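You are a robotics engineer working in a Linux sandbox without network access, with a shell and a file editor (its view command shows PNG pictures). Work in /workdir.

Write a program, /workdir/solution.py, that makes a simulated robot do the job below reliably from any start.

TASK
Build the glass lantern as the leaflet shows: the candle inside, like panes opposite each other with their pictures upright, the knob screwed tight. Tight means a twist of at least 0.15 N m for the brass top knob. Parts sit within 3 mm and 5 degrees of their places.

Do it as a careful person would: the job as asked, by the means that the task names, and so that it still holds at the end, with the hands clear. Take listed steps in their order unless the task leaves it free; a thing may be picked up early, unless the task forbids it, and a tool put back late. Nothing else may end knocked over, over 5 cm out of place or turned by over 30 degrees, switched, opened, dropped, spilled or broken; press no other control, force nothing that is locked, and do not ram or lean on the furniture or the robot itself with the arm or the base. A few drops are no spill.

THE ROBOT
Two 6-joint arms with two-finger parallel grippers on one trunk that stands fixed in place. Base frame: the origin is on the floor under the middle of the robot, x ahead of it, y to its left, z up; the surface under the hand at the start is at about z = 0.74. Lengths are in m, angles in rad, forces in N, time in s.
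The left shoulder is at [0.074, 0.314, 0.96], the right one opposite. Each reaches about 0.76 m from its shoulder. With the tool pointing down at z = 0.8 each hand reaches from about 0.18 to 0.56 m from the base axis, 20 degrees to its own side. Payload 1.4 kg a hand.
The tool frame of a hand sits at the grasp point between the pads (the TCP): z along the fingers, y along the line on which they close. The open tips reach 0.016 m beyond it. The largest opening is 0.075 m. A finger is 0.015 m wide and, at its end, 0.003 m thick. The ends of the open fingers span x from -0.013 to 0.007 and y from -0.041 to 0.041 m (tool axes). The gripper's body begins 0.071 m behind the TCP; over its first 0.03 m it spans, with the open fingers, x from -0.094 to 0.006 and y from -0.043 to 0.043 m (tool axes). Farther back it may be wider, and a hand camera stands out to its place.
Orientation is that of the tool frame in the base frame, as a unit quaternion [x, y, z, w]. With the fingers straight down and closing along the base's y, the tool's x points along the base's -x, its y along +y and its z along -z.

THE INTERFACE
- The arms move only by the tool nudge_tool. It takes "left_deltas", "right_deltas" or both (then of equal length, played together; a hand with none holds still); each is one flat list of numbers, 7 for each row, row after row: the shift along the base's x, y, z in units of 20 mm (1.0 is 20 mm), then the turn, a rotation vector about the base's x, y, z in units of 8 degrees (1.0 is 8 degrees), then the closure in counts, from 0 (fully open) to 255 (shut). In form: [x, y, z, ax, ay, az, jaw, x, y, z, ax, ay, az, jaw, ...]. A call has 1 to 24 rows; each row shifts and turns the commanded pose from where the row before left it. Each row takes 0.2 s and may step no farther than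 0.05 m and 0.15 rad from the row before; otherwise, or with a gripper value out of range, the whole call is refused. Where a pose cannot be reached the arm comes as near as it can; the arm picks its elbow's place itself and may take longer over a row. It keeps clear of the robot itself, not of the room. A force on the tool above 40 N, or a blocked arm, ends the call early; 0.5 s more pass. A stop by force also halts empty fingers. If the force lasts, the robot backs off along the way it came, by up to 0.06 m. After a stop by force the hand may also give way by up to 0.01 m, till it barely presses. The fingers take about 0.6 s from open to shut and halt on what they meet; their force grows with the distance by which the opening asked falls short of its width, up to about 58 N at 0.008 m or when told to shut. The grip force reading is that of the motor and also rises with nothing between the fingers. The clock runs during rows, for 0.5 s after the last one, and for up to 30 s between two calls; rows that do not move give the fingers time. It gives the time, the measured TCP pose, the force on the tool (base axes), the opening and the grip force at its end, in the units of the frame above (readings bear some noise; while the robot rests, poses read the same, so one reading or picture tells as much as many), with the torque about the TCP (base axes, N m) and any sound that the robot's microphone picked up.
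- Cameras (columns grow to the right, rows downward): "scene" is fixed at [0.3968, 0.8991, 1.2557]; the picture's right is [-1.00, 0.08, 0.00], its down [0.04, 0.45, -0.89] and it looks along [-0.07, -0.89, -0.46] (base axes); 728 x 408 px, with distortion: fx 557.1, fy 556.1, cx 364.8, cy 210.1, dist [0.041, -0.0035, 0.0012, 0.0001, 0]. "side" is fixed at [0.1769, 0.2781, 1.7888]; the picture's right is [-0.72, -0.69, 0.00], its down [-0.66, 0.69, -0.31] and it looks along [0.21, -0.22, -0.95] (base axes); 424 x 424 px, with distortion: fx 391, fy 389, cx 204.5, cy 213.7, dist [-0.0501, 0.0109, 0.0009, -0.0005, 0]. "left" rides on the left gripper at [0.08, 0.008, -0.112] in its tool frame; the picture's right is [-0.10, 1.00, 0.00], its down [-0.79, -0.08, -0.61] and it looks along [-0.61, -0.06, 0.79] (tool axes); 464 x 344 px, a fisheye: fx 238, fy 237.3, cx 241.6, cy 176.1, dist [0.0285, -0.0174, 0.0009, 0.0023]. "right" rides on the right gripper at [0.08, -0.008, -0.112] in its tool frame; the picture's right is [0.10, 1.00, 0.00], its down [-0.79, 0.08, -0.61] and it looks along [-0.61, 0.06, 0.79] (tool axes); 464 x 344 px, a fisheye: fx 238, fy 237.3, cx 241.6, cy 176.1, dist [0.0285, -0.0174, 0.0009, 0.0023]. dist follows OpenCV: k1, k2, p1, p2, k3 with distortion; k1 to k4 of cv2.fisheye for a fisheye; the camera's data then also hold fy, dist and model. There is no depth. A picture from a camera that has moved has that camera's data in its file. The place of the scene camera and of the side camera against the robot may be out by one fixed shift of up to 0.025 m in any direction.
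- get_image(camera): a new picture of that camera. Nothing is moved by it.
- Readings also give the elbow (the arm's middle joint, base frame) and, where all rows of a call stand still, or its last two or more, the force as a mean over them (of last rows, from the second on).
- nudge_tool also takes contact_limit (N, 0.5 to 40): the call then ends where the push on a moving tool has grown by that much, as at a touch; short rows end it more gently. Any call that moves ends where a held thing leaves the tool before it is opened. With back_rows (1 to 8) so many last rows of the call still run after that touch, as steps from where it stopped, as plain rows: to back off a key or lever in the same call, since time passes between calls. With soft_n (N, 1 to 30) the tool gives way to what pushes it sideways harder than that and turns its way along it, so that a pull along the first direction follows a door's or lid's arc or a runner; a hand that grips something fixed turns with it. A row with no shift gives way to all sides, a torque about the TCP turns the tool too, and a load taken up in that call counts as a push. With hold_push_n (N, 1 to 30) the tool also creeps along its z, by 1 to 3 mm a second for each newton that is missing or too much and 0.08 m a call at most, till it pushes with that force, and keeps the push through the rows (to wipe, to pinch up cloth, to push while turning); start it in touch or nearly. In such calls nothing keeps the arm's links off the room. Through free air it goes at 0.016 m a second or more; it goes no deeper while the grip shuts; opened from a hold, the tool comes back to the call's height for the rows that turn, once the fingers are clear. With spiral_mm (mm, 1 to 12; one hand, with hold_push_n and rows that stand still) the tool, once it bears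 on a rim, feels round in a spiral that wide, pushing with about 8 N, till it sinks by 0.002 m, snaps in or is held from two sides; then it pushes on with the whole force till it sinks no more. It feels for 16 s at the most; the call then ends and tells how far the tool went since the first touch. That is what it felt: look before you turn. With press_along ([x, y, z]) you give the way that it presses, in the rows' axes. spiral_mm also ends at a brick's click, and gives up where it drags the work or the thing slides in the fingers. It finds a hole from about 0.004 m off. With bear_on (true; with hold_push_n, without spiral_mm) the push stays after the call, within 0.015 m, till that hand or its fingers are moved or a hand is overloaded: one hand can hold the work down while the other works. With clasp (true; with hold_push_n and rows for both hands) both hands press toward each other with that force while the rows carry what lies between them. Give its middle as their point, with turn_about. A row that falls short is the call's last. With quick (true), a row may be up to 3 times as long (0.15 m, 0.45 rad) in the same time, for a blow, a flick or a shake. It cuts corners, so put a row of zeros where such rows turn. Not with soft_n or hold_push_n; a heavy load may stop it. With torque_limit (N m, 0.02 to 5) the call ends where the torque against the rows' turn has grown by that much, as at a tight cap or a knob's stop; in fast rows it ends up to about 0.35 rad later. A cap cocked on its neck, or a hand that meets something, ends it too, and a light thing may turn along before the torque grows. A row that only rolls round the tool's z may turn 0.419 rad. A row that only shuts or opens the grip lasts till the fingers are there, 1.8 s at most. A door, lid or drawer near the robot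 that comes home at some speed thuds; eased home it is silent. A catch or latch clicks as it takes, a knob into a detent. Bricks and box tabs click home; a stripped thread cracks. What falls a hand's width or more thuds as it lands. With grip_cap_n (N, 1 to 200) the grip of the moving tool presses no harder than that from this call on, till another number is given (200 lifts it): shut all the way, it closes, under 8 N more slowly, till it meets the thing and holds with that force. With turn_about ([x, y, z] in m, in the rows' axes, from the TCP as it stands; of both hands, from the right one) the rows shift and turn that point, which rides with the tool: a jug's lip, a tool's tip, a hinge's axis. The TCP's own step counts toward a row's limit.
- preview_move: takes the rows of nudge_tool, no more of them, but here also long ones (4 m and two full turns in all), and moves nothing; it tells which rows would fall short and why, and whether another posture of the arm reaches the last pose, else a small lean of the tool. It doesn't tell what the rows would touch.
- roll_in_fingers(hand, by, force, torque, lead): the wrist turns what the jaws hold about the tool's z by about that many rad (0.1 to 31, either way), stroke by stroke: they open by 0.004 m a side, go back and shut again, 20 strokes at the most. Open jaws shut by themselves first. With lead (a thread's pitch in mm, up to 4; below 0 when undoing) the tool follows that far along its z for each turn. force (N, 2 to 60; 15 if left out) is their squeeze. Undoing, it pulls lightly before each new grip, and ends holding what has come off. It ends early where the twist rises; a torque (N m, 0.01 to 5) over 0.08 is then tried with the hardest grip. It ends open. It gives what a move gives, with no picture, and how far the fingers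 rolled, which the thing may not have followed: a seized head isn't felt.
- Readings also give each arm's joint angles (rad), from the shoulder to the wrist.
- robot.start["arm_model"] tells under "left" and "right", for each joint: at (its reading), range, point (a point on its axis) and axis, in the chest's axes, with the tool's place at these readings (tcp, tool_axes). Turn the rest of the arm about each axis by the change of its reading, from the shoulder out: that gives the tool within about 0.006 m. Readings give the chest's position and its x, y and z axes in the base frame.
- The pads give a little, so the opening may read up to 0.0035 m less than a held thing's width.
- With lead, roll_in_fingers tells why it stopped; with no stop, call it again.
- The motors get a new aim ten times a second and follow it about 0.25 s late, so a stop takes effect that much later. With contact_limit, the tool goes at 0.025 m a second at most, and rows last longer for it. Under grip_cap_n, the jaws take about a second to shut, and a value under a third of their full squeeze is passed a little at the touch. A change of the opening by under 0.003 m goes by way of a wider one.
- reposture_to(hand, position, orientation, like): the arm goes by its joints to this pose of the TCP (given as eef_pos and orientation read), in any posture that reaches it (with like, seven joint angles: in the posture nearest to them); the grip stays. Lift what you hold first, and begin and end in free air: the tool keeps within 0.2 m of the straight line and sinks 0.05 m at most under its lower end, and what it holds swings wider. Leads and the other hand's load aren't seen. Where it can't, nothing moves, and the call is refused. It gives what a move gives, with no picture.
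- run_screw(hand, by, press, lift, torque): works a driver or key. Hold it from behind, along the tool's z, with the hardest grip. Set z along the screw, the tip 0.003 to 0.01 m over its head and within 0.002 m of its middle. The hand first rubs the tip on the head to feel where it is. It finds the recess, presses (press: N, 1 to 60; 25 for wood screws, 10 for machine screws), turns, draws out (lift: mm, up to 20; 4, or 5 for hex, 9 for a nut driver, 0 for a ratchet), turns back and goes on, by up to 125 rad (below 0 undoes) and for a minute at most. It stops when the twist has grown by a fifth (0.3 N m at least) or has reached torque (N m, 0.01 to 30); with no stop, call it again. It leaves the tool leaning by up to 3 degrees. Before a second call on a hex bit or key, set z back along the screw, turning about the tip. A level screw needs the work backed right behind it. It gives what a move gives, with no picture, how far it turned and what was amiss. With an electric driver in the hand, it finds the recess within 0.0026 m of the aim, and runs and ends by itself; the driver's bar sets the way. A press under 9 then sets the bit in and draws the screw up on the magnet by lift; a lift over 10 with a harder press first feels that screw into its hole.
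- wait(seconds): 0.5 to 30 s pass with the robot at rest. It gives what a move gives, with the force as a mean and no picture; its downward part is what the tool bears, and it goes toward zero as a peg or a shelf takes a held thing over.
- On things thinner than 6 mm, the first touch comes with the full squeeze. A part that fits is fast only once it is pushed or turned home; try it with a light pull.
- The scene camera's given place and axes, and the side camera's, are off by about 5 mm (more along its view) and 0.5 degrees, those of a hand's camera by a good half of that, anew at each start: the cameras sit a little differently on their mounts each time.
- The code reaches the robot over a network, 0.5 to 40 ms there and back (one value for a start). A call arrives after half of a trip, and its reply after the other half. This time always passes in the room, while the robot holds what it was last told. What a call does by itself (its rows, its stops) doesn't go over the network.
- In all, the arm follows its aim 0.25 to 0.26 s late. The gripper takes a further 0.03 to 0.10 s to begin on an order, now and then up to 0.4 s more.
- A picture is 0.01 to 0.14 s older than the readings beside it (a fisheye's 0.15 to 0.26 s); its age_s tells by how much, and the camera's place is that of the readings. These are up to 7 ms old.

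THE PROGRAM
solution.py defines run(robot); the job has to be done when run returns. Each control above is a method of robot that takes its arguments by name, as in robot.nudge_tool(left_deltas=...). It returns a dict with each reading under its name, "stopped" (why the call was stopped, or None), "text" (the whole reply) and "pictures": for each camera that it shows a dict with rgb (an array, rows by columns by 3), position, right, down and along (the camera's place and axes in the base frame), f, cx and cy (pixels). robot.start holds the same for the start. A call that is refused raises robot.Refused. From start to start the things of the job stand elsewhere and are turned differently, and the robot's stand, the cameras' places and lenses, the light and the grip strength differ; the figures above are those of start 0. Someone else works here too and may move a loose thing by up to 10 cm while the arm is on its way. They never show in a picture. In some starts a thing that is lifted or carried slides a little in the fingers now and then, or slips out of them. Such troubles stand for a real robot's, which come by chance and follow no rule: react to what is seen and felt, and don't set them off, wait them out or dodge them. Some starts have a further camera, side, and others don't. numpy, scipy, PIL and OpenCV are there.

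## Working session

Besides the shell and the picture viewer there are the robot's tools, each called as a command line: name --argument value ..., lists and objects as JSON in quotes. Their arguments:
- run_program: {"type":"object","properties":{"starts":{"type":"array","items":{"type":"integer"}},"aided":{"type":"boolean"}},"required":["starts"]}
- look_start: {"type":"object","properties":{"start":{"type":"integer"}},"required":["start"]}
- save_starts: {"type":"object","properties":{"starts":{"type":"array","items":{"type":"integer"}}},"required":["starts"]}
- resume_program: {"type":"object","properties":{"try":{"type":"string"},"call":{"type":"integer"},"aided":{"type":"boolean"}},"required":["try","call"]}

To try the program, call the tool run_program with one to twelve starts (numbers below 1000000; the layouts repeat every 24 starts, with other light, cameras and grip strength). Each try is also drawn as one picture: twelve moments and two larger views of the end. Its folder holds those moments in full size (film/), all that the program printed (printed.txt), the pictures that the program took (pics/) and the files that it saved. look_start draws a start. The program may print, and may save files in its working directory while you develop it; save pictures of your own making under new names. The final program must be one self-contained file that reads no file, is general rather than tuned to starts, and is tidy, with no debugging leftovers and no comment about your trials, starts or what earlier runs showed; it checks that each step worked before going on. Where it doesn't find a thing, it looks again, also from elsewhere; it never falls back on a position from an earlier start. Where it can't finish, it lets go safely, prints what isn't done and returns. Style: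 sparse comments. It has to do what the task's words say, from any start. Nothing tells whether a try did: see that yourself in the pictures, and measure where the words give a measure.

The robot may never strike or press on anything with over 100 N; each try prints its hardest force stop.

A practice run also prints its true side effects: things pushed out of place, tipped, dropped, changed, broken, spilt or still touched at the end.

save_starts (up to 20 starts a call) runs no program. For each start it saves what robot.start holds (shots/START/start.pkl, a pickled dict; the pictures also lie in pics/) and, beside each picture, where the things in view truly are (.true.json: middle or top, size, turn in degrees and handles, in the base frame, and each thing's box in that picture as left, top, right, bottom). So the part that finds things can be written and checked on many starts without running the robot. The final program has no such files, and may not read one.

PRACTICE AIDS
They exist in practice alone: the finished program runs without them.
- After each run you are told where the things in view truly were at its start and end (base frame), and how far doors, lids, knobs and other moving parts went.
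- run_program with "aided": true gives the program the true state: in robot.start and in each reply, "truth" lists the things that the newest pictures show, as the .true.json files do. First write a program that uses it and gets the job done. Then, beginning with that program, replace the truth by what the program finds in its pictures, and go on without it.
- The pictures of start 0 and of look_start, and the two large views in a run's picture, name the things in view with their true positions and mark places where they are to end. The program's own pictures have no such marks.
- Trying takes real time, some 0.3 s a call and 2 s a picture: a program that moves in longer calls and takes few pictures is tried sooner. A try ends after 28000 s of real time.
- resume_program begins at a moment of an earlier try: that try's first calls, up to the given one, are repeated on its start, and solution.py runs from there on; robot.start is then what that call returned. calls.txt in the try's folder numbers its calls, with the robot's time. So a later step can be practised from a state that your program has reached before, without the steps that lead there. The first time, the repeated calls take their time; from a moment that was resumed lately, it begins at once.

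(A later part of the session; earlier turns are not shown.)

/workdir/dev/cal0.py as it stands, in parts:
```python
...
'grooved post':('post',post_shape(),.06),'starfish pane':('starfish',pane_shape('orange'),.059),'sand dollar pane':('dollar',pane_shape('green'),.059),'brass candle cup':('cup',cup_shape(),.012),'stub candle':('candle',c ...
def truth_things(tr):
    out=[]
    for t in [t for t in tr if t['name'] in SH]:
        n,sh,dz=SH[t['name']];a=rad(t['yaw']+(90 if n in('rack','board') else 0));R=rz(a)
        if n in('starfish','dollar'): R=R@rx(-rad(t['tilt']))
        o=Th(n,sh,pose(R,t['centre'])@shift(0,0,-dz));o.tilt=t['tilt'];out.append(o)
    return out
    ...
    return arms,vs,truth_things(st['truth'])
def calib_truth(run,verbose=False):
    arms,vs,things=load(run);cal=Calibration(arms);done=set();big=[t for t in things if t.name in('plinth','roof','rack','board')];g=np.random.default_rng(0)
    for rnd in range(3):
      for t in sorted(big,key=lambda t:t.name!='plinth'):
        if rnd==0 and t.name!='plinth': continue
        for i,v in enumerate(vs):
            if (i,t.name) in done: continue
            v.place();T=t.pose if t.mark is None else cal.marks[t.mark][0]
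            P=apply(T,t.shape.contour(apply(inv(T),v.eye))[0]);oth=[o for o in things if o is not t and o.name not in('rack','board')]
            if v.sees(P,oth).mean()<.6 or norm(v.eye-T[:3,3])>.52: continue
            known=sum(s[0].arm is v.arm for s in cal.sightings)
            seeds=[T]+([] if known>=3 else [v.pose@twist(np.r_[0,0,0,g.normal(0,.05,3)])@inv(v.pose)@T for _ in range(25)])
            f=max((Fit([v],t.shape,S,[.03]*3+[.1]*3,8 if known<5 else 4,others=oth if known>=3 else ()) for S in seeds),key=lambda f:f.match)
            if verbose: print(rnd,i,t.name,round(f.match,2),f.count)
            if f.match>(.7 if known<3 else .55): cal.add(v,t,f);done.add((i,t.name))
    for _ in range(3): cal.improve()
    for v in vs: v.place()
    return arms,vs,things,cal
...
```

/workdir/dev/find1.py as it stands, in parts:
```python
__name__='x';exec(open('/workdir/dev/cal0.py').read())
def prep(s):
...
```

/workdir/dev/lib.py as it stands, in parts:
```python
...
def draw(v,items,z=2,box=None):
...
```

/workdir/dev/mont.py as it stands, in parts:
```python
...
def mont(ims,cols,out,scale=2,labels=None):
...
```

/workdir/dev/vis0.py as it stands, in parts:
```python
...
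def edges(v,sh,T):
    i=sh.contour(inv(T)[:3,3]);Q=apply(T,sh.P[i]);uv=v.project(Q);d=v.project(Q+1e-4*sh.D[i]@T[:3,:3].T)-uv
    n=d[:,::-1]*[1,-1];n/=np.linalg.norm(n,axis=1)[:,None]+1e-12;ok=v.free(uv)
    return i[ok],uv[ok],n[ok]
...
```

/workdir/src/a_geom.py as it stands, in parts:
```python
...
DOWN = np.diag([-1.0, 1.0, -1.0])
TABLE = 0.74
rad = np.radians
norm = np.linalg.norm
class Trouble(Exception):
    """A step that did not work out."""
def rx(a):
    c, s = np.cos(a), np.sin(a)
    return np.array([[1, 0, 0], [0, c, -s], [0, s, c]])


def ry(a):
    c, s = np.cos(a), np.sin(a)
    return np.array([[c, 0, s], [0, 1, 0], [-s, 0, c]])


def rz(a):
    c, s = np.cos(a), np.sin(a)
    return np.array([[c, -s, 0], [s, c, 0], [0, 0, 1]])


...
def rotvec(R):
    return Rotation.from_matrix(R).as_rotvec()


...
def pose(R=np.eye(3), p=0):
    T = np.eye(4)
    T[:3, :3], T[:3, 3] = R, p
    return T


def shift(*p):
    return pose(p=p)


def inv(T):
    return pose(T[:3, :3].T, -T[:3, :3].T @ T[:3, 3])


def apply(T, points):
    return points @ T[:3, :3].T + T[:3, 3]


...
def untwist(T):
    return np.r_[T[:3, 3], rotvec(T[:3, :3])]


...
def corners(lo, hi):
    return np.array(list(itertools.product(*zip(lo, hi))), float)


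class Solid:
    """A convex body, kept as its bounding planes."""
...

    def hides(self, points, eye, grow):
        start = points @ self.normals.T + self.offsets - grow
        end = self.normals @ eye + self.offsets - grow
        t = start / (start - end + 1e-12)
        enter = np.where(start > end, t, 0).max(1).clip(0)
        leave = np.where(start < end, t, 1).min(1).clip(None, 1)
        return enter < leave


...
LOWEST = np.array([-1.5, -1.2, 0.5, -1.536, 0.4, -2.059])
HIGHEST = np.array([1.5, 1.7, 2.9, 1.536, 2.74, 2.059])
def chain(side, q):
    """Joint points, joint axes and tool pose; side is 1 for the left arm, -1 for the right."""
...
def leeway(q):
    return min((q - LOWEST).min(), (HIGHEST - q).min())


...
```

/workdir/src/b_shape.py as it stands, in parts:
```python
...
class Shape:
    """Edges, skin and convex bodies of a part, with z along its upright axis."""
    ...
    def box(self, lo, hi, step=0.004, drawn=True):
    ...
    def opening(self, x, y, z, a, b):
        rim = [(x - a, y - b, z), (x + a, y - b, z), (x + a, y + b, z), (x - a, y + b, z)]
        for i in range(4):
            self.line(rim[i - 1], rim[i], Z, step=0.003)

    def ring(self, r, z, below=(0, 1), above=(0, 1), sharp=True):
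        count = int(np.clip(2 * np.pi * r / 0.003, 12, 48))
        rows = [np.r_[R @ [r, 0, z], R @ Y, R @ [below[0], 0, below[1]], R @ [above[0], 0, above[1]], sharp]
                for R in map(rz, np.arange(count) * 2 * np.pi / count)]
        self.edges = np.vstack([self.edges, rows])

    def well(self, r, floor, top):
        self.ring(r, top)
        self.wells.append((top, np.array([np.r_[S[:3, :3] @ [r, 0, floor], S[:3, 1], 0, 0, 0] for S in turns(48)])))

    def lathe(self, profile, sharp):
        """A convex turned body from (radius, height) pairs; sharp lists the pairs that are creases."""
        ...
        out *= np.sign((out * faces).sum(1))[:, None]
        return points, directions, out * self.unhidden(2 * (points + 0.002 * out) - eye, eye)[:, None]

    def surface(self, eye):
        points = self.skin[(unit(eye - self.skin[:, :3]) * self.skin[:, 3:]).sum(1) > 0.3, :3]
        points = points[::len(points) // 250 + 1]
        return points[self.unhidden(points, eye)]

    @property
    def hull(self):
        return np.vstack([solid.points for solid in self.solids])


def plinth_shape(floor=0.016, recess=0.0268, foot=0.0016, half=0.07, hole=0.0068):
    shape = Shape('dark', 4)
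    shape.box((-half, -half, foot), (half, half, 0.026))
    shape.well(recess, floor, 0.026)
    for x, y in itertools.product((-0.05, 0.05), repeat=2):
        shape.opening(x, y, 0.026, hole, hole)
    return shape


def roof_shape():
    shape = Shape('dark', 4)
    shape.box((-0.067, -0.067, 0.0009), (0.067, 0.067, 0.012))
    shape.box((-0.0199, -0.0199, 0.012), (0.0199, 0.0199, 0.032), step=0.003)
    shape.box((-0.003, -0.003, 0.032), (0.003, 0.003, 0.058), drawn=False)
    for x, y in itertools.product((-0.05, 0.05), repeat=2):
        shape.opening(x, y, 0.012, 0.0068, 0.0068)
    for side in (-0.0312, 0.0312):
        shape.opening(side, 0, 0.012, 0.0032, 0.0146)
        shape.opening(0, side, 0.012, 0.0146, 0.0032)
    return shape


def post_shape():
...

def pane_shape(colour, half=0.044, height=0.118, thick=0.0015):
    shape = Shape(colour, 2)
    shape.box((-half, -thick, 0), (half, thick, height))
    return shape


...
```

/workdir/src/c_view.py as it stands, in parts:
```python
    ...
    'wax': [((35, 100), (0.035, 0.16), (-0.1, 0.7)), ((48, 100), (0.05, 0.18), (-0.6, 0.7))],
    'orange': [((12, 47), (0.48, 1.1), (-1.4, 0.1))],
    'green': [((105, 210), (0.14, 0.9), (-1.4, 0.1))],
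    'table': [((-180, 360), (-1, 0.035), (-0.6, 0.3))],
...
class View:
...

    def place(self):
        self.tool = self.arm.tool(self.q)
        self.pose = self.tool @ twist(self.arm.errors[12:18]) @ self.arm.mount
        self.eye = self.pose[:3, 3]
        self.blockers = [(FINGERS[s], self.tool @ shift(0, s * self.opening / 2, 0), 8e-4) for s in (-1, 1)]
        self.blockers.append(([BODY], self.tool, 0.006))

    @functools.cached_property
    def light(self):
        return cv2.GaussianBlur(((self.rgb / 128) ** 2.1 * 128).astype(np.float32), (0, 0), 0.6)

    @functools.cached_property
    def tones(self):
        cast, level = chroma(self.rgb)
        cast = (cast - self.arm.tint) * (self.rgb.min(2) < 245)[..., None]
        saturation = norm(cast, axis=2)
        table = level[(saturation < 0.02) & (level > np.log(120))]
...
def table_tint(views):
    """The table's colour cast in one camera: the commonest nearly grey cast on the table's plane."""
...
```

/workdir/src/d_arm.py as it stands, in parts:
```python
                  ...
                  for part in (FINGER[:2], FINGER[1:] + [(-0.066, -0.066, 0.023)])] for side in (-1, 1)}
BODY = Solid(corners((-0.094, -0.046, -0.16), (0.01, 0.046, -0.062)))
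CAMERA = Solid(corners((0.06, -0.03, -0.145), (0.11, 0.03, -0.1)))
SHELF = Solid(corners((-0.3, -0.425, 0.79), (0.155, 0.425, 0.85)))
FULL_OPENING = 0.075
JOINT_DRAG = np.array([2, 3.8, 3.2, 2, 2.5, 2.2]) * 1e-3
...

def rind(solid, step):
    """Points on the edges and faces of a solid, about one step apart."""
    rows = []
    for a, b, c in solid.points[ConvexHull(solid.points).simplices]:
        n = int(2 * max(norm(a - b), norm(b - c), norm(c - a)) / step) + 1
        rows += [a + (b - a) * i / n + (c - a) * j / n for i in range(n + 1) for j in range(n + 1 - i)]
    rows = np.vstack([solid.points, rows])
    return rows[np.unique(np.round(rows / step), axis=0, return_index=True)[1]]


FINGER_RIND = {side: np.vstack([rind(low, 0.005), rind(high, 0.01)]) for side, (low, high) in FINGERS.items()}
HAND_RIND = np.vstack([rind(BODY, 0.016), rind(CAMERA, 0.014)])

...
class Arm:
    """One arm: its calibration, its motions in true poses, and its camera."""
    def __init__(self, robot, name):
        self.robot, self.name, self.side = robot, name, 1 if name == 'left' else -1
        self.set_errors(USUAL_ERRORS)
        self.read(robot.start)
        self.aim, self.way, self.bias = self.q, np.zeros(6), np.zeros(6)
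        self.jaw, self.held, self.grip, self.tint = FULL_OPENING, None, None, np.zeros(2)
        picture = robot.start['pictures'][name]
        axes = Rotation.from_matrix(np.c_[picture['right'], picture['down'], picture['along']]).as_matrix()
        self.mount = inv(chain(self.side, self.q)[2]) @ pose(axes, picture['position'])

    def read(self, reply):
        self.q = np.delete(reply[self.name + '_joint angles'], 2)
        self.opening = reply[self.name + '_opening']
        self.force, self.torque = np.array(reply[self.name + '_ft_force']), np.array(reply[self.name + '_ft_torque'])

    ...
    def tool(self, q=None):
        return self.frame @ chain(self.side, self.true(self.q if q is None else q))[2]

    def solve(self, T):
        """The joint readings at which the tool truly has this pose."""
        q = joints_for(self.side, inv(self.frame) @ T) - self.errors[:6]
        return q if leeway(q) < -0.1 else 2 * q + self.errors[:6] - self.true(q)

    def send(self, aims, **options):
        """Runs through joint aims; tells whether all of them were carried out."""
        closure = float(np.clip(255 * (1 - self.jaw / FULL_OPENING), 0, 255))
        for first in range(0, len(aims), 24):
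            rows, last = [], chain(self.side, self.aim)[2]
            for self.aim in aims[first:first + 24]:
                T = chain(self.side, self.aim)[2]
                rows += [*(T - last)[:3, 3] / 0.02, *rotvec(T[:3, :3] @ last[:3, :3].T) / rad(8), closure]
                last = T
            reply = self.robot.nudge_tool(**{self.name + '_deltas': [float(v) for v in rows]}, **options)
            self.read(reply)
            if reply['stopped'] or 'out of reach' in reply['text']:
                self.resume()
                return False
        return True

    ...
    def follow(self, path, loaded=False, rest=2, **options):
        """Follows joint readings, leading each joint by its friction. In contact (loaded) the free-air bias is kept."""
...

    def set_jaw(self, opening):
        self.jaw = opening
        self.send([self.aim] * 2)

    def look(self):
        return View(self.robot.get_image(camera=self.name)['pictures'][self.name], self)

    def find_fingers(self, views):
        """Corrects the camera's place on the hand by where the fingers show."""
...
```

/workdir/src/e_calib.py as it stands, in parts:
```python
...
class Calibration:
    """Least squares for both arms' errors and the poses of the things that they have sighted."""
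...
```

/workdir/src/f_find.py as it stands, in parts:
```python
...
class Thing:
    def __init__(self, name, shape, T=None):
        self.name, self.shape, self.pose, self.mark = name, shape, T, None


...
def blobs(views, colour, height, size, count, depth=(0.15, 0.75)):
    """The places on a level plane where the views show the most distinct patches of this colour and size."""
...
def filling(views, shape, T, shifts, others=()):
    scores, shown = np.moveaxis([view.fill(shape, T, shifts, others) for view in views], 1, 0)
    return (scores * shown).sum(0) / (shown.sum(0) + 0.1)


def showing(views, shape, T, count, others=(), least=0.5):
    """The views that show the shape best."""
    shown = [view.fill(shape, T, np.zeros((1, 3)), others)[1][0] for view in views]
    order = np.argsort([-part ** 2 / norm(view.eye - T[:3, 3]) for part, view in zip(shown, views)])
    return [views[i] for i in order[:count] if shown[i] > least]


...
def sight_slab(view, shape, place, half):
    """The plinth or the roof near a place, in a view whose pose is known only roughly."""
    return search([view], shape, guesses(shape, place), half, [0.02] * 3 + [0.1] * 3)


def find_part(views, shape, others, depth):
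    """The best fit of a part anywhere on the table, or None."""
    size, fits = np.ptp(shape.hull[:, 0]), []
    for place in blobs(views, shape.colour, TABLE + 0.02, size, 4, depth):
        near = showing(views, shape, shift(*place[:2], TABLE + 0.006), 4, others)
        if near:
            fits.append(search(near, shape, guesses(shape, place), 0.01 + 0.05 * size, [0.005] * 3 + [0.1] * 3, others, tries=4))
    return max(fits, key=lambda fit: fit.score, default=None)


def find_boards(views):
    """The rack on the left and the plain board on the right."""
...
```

```bash
cd /workdir; python - <<'E'
s=open('src/b_shape.py').read()
a=s.index("def plinth_shape")
s=s[:a]+'''def plinth_shape():
    shape = Shape('dark', 4)
    shape.box((-0.07, -0.07, 0.0016), (0.07, 0.07, 0.026))
    shape.well(0.0268, 0.014, 0.026)
    for x, y in itertools.product((-0.05, 0.05), repeat=2):
        shape.opening(x, y, 0.026, 0.0068, 0.0068)
    return shape


'''+s[s.index("def roof_shape"):s.index("def pane_shape")]+'''def slab_shape(colour, x, y, foot, top, step):
    shape = Shape(colour, 2)
    shape.box((-x, -y, foot), (x, y, top), step)
    return shape


def round_shape(colour, *pieces):
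    shape = Shape(colour, 24)
    for profile, sharp in pieces:
        shape.lathe(profile, sharp)
    return shape


PLINTH, ROOF, POST = plinth_shape(), roof_shape(), post_shape()
RACK, BOARD = (slab_shape('board', 0.135, 0.12, 0.001, top, 0.006) for top in (0.018, 0.012))
PANES = [slab_shape(colour, 0.044, 0.0015, 0, 0.118, 0.004) for colour in ('orange', 'green')]
CANDLE = round_shape('wax', ([(0.0202, 0), (0.0202, 0.0365)], [0, 1]))
KNOB = round_shape('brass', ([(0.0098, 0), (0.0098, 0.0145)], [0]), ([(0.014, 0.0145), (0.014, 0.024), (0.011, 0.0275)], [0]))
COWL = round_shape('copper', ([(0.0279, 0), (0.0279, 0.0098), (0.008, 0.016)], [0, 1]))
COWL.ring(0.0035, 0.016)
CUP = round_shape('brass', ([(0.026, 0), (0.026, 0.024)], [1]))
CUP.edges = CUP.edges[CUP.edges[:, 2] > 0]  # the mirroring wall hides its foot
CUP.well(0.0228, 0.0035, 0.024)
'''
s=s.replace('''    @property
    def hull(self):''','''    @functools.cached_property
    def hull(self):''')
open('src/b_shape.py','w').write(s)
s=open('dev/cal0.py').read()
a=s.index("SH={");b=s.index("def truth_things")
s=s[:a]+'''SH={'lantern plinth':('plinth',PLINTH,.013),'lantern roof':('roof',ROOF,.029),'pane board':('rack',RACK,.009),'roof board':('board',BOARD,.006),
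'grooved post':('post',POST,.06),'starfish pane':('starfish',PANES[0],.059),'sand dollar pane':('dollar',PANES[1],.059),'brass candle cup':('cup',CUP,.012),'stub candle':('candle',CANDLE,.0185),'copper cowl':('cowl',COWL,.008),'brass top knob':('knob',KNOB,.014)}
'''+s[b:s.index("def calib_truth")]
open('dev/cal0.py','w').write(s)
E
cat > /tmp/t6.py <<'E'
exec(open('/workdir/dev/find1.py').read())
ims=[];C={}
for s in (24,26,28,30,32,34):
    arms,vs,th,cal,P=prep(s);rk=[t for t in th if t.name=='rack'][0];tall=[t for t in th if t.name in('post','starfish','dollar')]
    if s==24:
        for t in tall: print(t.name,(inv(rk.pose)@t.pose)[:3,3]*1e3,np.degrees(rotvec((inv(rk.pose)@t.pose)[:3,:3])))
    for t in tall:
        oth=[o for o in tall+[rk] if o is not t];g=[v for v in showing(vs[:8],t.shape,t.pose,3,oth,least=.6) if norm(v.eye-t.pose[:3,3])<.42]
        for v in g:
            f=Fit([v],t.shape,t.pose,[.002,.002,.001,.01,.01,.02],4,oth);C.setdefault(t.name,[]).append((f.match,v,t,f,oth))
for n,L in C.items():
    print(n,np.percentile([x[0] for x in L],[10,50,90]),'mean off',np.median([untwist(inv(x[2].pose)@x[3].pose) for x in L],0)*1e3)
    for m,v,t,f,oth in L[::len(L)//4][:4]: ims.append(draw(v,[(t.shape,f.pose,(255,0,0),oth)],3,400))
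mont(ims,4,'/workdir/v/m.png',1)
E
OMP_NUM_THREADS=1 python /tmp/t6.py
```

```text
post [-94.94 -80.08  18.  ] [ -0.  -0. -90.]
post [-30.87 -79.72  18.  ] [ -0.  -0. -90.]
post [ 33.2  -79.37  18.  ] [ -0.  -0. -90.]
post [ 97.27 -79.02  18.  ] [ -0.  -0. -90.]
dollar [-32.25  40.53   6.08] [ -2.36   2.36 -89.98]
starfish [-95.32  40.23   6.08] [ -2.36   2.36 -89.98]
starfish [31.82 40.88  6.08] [ -2.36   2.36 -89.98]
dollar [95.89 41.24  6.08] [ -2.36   2.36 -89.98]
post [0.73 0.82 0.9 ] mean off [-0.04  0.25 -0.16  1.58 -0.25 -0.5 ]
starfish [0.71 0.83 0.86] mean off [-0.51 -0.6   0.05 -4.05 -2.03 -5.29]
dollar [0.67 0.76 0.89] mean off [ 0.25  1.1  -0.44 -0.16 -2.69 -6.81]
```

View /workdir/v/m.png

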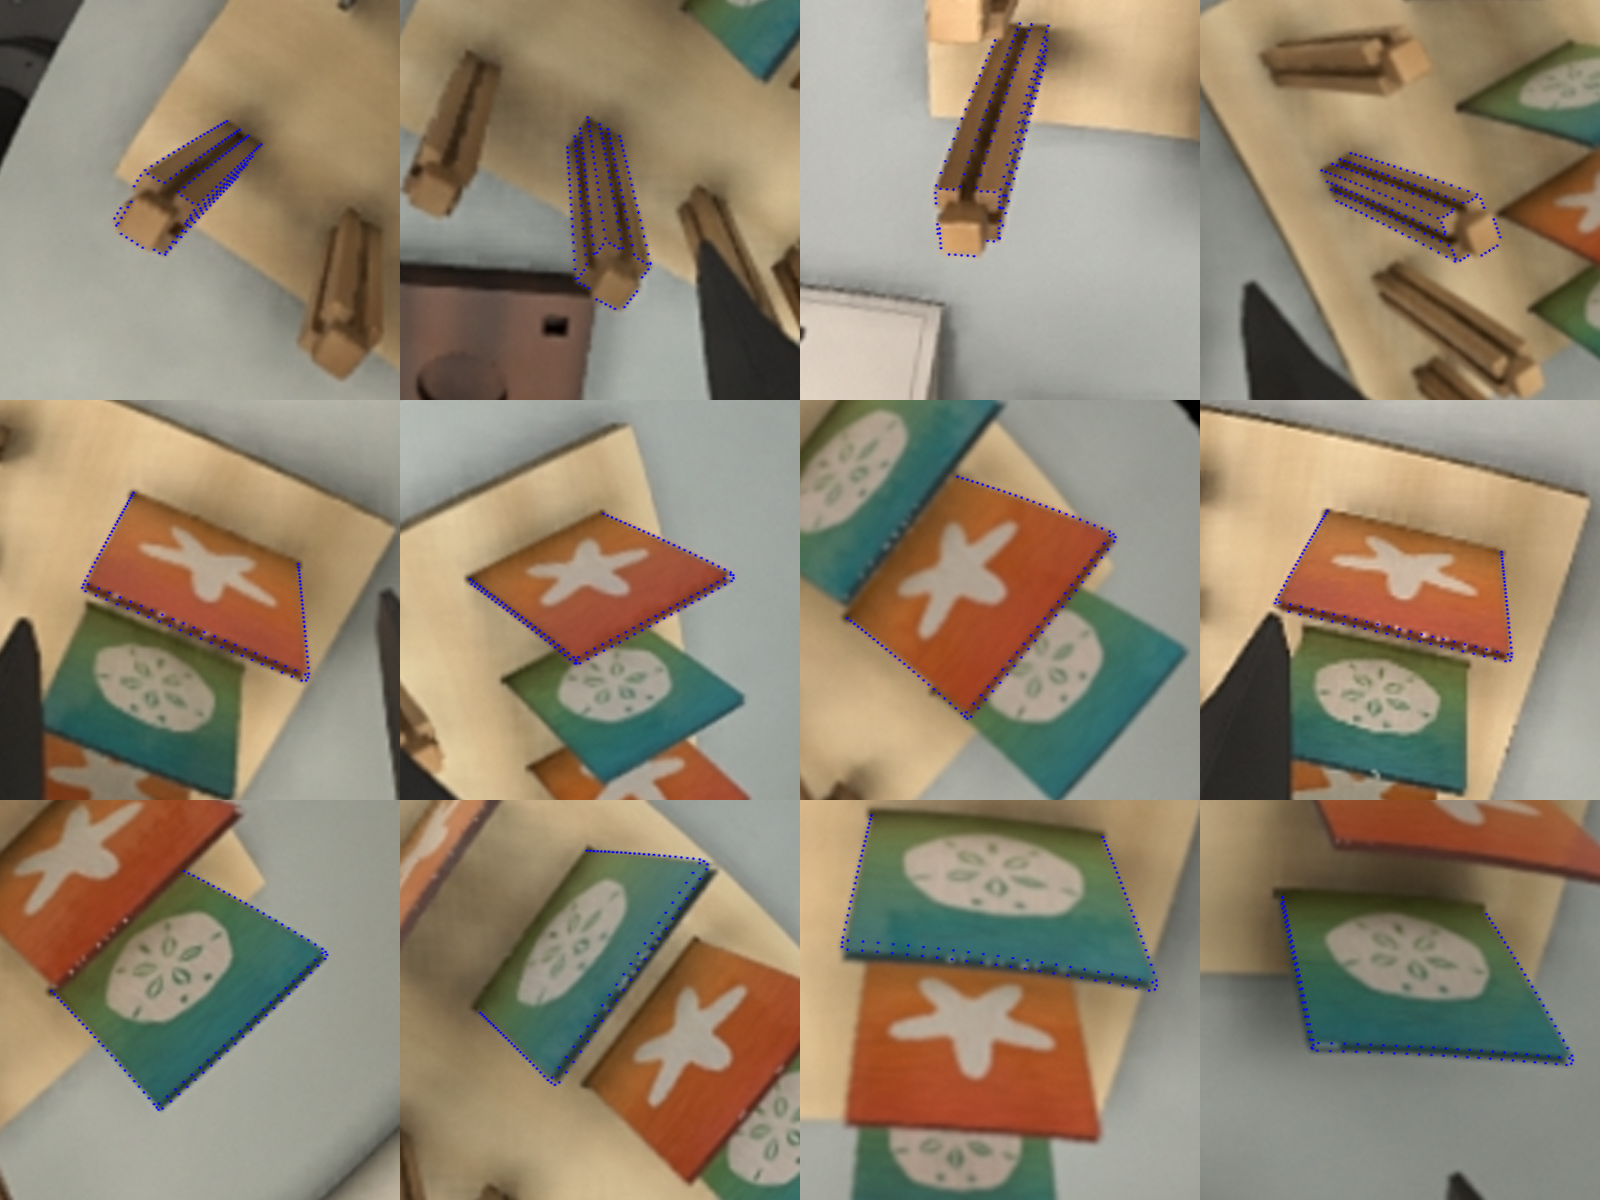

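```bash
cd /workdir; python - <<'E'
s=open('src/c_view.py').read()
s=s.replace("    'orange': [((12, 47), (0.48, 1.1), (-1.4, 0.1))],","    'orange': [((-20, 47), (0.48, 1.2), (-1.4, 0.1)), ((-50, 45), (0.12, 1.2), (-2.4, -0.9))],")
s=s.replace("    'green': [((105, 210), (0.14, 0.9), (-1.4, 0.1))],","    'green': [((92, 230), (0.12, 1.0), (-1.4, 0.1)), ((75, 260), (0.06, 1.0), (-2.4, -0.8))],")
open('src/c_view.py','w').write(s)
s=open('src/b_shape.py').read()
s=s.replace('''    @functools.cached_property
    def hull(self):
        return np.vstack([solid.points for solid in self.solids])
''','''    @functools.cached_property
    def hull(self):
        return np.vstack([solid.points for solid in self.solids])

    @functools.cached_property
    def rind(self):
        return np.vstack([solid.rind(0.008) for solid in self.solids])

    @functools.cached_property
    def bounds(self):
        return self.hull.min(0), self.hull.max(0)

    @property
    def middle(self):
        return np.mean(self.bounds, 0)
''')
open('src/b_shape.py','w').write(s)
s=open('src/d_arm.py').read()
a=s.index("def rind(solid");b=s.index("FINGER_RIND =")
s=s[:a]+s[b:]
s=s.replace("np.vstack([rind(low, 0.005), rind(high, 0.01)])","np.vstack([low.rind(0.005), high.rind(0.01)])").replace("np.vstack([rind(BODY, 0.016), rind(CAMERA, 0.014)])","np.vstack([BODY.rind(0.016), CAMERA.rind(0.014)])")
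s=s.replace("SHELF = Solid(corners((-0.3, -0.425, 0.79), (0.155, 0.425, 0.85)))\n","")
s=s.replace("BODY = Solid(corners((-0.094, -0.046, -0.16), (0.01, 0.046, -0.062)))","BODY = Solid(corners((-0.094, -0.046, -0.16), (0.01, 0.046, -0.066)))")
s=s.replace('''    def set_jaw(self, opening):
        self.jaw = opening
        self.send([self.aim] * 2)
''','''    def set_jaw(self, opening, **options):
        self.jaw = opening
        self.send([self.aim] * 3, **options)
''')
s=s.replace('''            reply = self.robot.nudge_tool(**{self.name + '_deltas': [float(v) for v in rows]}, **options)
            self.read(reply)
''','''            reply = self.robot.nudge_tool(**{self.name + '_deltas': [float(v) for v in rows]}, **options)
            self.read(reply)
            if self.held:
                self.held.pose = self.tool() @ self.grip
''')
open('src/d_arm.py','w').write(s)
s=open('src/a_geom.py').read()
s=s.replace('''    def hides(self''','''    def rind(self, step):
        """Points on the edges and faces, about one step apart."""
        rows = [self.points]
        for a, b, c in self.points[ConvexHull(self.points).simplices]:
            n = int(2 * max(norm(a - b), norm(b - c), norm(c - a)) / step) + 1
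            rows += [a + (b - a) * i / n + np.outer(np.arange(n + 1 - i), c - a) / n for i in range(n + 1)]
        rows = np.vstack(rows)
        return rows[np.unique(np.round(rows / step), axis=0, return_index=True)[1]]

    def hides(self''')
open('src/a_geom.py','w').write(s)
s=open('src/f_find.py').read()
s=s.replace('''    for place in blobs(views, shape.colour, TABLE + 0.02, size, 4, depth):
        near =''','''    places = blobs(views, shape.colour, TABLE + 0.02, size, 12, depth)
    for place in [p for p in places if all(thing.distance(p) > 0.004 for thing in others)][:4]:
        near =''')
s=s.replace('''        self.name, self.shape, self.pose, self.mark = name, shape, T, None
''','''        self.name, self.shape, self.pose = name, shape, T
        self.mark = self.seat = None

    @property
    def middle(self):
        return apply(self.pose, self.shape.middle)

    def distance(self, points):
        local = apply(inv(self.pose), np.atleast_2d(points))
        return np.min([solid.distance(local) for solid in self.shape.solids], 0)
''')
open('src/f_find.py','w').write(s)
E
cat > src/g_bench.py <<'E'


# ---------------------------------------------------------------- the bench

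# Hand poses: the arm's inward swing, radius, height, and the hand's inward turn, outward tilt and roll (degrees).
SURVEY = [(-25, 0.28, 0.97, 0, -10, 0), (-15, 0.44, 0.96, 0, 20, 0), (0, 0.36, 0.96, 50, 0, 0), (15, 0.44, 0.96, 0, 20, 0),
          (20, 0.26, 0.97, 0, -10, 0), (42, 0.46, 0.96, 0, 25, 0), (45, 0.4, 0.96, -60, 10, -20), (50, 0.32, 0.96, 40, -10, 20)]
PARKED = (-45, 0.2, 0.98, 0, 0, 0)
RACK_ROW = (-0.096, -0.032, 0.032, 0.096)


def spot(arm, swing, radius, height, turn, tilt, roll):
    a = -arm.side * rad(swing)
    R = rz(a - arm.side * rad(turn)) @ ry(-rad(tilt)) @ rx(arm.side * rad(roll)) @ DOWN
    return pose(R, [0.06 + radius * np.cos(a), 0.3 * arm.side + radius * np.sin(a), height])


def fixture(name, *bodies):
    shape = Shape(None, 1)
    shape.solids = [Solid(points) for points in bodies]
    return Thing(name, shape, np.eye(4))


class Hand:
    """Points that stand for a hand and what it holds, each with the room that it needs."""

    def __init__(self, jaw, shape=None, grip=None):
        fine = [FINGER_RIND[s] + s * jaw / 2 * Y for s in (-1, 1)] + ([apply(grip, shape.rind)] if shape else [])
        self.points = np.vstack(fine + [HAND_RIND])
        self.room = np.r_[np.zeros(sum(map(len, fine))), np.full(len(HAND_RIND), 0.005), np.full(4, 0.05)]


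class Bench:
    """Both arms, what they know of the things on the table, and their ways among them."""

    def __init__(self, robot):
        self.robot, self.random = robot, np.random.default_rng(0)
        self.left, self.right = self.arms = Arm(robot, 'left'), Arm(robot, 'right')
        self.calibration = Calibration(self.arms)
        self.things, self.boards = [], []
        self.fixtures = [fixture('trunk', corners((-0.3, -0.425, 0.79), (0.155, 0.425, 0.85)), corners((-0.2, -0.1, 0.8), (0.1, 0.1, 1.5)))]

    # ---- moving

    def limbs(self, arm, q):
        joints = apply(arm.frame, chain(arm.side, q + arm.errors[:6])[0])
        return np.array([joints[2] + t * (joints[3] - joints[2]) for t in (0.5, 0.75, 1)] + [joints[4]])

    def clearance(self, arm, q, hand, skip=None):
        """The least gap, up to 3 cm, between the arm at these joint readings and anything else."""
        points = np.vstack([apply(arm.tool(q), hand.points), self.limbs(arm, q)])
        least = min(0.03, (points[:, 2] - hand.room).min() - TABLE + 0.003)
        low, high = points[:-4].min(0) - 0.04, points[:-4].max(0) + 0.04
        for thing in self.things + self.boards + self.fixtures:
            box = apply(thing.pose, thing.shape.hull)
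            if thing not in (skip, arm.held) and (box.min(0) < high).all() and (box.max(0) > low).all():
                least = min(least, (thing.distance(points) - hand.room).min() + 0.003 * (thing in self.boards))
        other = self.arms[arm is self.left]
        if norm(other.tool()[:3, 3] - (low + high) / 2) < 0.5:
            bulk = np.vstack([self.limbs(other, other.q), apply(other.tool(), np.array([[-0.05, 0, -0.11], [0.06, 0, -0.12], [0, 0, -0.03]]))])
            least = min(least, (norm(points[:, None] - bulk, axis=2).min(1) - hand.room).min() - 0.07)
        return least

    @staticmethod
    def steps(arm, a, b, stride):
        A, M, B = (chain(arm.side, q)[2] for q in (a, (a + b) / 2, b))
        length = norm((A - M)[:3, 3]) + norm((B - M)[:3, 3])
        count = int(max(length / stride, norm(b - a) / (3 * stride))) + 1
        return [a + (b - a) * (k + 1) / count for k in range(count)]

    def route(self, arm, goal):
        """Joint readings to pass through so that nothing is touched."""
        hand = Hand(max(arm.opening, arm.jaw), arm.held and arm.held.shape, arm.grip)
        ends = [(q, self.clearance(arm, q, hand) - 0.002) for q in (arm.q, goal)]

        def clear(q):
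            return self.clearance(arm, q, hand) > min([0.02] + [gap + 0.04 * max(0, norm(q - end) - 0.04) for end, gap in ends])

        def free(a, b):
            steps = self.steps(arm, a, b, 0.012)
            return all(clear(steps[k]) for k in self.random.permutation(len(steps)))

        if free(arm.q, goal):
            return [goal]
        trees = [[arm.q]], [[goal]]
        for k in range(600):
            own, other = trees[k % 2], trees[1 - k % 2]
            centre = arm.q + (goal - arm.q) * self.random.uniform() if k % 3 else own[0][0]
            q = np.clip(centre + self.random.normal(0, 0.12 + k / 1200, 6) - [0, 0.08, 0.08, -0.1, 0, 0], LOWEST + 0.05, HIGHEST - 0.05)
            nearest = min(own, key=lambda way: norm(way[-1] - q))
            if clear(q) and free(nearest[-1], q):
                own.append(nearest + [q])
                for way in sorted(other, key=lambda way: norm(way[-1] - q))[:2]:
                    if free(q, way[-1]):
                        way = (own[-1] + way[::-1])[::-1 if k % 2 else 1]
                        for i in range(len(way) - 2, 0, -1):
                            way = way[:i] + way[i + 1:] if free(way[i - 1], way[i + 1]) else way
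                        return way[1:]
        raise Trouble('no free way for the %s arm' % arm.name)

    def travel(self, arm, T):
        goal = arm.solve(T)
        if leeway(goal) < -0.03:
            raise Trouble('out of reach for the %s arm' % arm.name)
        other = self.arms[arm is self.left]
        if not other.parked:
            self.park(other)
        arm.parked, way = False, [arm.q] + self.route(arm, goal)
        path = []
        for a, b in zip(way, way[1:]):
            path += self.steps(arm, a, b, 0.02 if arm.held else 0.035) + [b]
        if not arm.follow(path, rest=1):
            raise Trouble('the %s arm was stopped on its way' % arm.name)

    def park(self, arm):
        other = self.arms[arm is self.left]
        was, other.parked = other.parked, True
        self.travel(arm, spot(arm, *PARKED))
        arm.parked, other.parked = True, was

    # ---- looking

    def others(self, thing):
        hiding = self.things + self.boards[:1] * (thing.shape in [POST] + PANES)
        return [other for other in hiding if other is not thing and other.shape not in (PLINTH, CUP) or other is not thing and not thing.seat is not None and other.seat is None]

    def sweep(self, arm):
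        views = []
        for place in SURVEY:
            self.travel(arm, spot(arm, *place))
            views.append(arm.look())
        return views

    def survey(self):
        """Looks over the table with both hands, calibrates the arms on the plinth and the roof, and finds all parts."""
        self.park(self.right)
        views = self.sweep(self.left) + self.sweep(self.right)
        self.plinth, self.roof, sightings = Thing('plinth', PLINTH), Thing('roof', ROOF), []
        for arm in self.arms:
            own = [view for view in views if view.arm is arm]
            arm.find_fingers(own[:5])
            arm.tint = table_tint(own)
            for place in blobs(own, 'dark', TABLE + 0.024, 0.14, 3):
                for view in showing(own, PLINTH, shift(*place[:2], TABLE), 5, least=0.7):
                    fits = [(sight_slab(view, thing.shape, place, 0.04), thing) for thing in (self.plinth, self.roof)]
                    fit, thing = max(fits, key=lambda item: item[0].match)
                    if fit.match > 0.78 and fit.count > 200:
                        sightings.append((view, thing, fit))
        for view, thing, fit in sorted(sightings, key=lambda item: (item[1] is self.roof, -item[2].match)):
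            if thing.pose is None or norm((fit.pose - thing.pose)[:3, 3]) < 0.1:
                self.calibration.add(view, thing, fit)
        for view in views:
            view.place()
        self.boards = [Thing(name, shape, fit.pose) for name, shape, fit in zip(('rack', 'board'), (RACK, BOARD), find_boards(views))]
        rack = self.boards[0].pose
        self.posts = [Thing('post', POST, rack @ shift(x, -0.08, 0.018)) for x in RACK_ROW]
        self.panes = [Thing('pane', PANES[0], rack @ pose(ry(0.05) @ rz(np.pi / 2), [x, 0.04, 0.006])) for x in RACK_ROW]
        self.things = [self.plinth, self.roof] + self.posts + self.panes
        for pane in self.panes:
            near = showing(views, pane.shape, pane.pose, 3, self.others(pane), 0.2)
            pane.shape = max(PANES, key=lambda shape: filling(near, shape, pane.pose, np.zeros((1, 3)), self.others(pane))[0])
        x, y = rack[0, 3], rack[1, 3] - 0.3
        self.depth = x - 0.21, x + 0.24
        wedge = [(x + dx, y + dy, z) for dx, z in ((0.19, TABLE), (0.39, TABLE), (0.39, 1.01)) for dy in (-0.25, 0.25)]
        self.fixtures.append(fixture('leaflet', wedge))
        for name, shape in (('cup', CUP), ('candle', CANDLE), ('cowl', COWL), ('knob', KNOB)):
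            thing = Thing(name, shape, find_part(views, shape, self.things, self.depth).pose)
            setattr(self, name, thing)
            self.things.append(thing)
E
sed -i 's/^        self.aim, self.way, self.bias = self.q, np.zeros(6), np.zeros(6)/        self.aim, self.way, self.bias, self.parked = self.q, np.zeros(6), np.zeros(6), False/' src/d_arm.py
```

```text
(no output)
```

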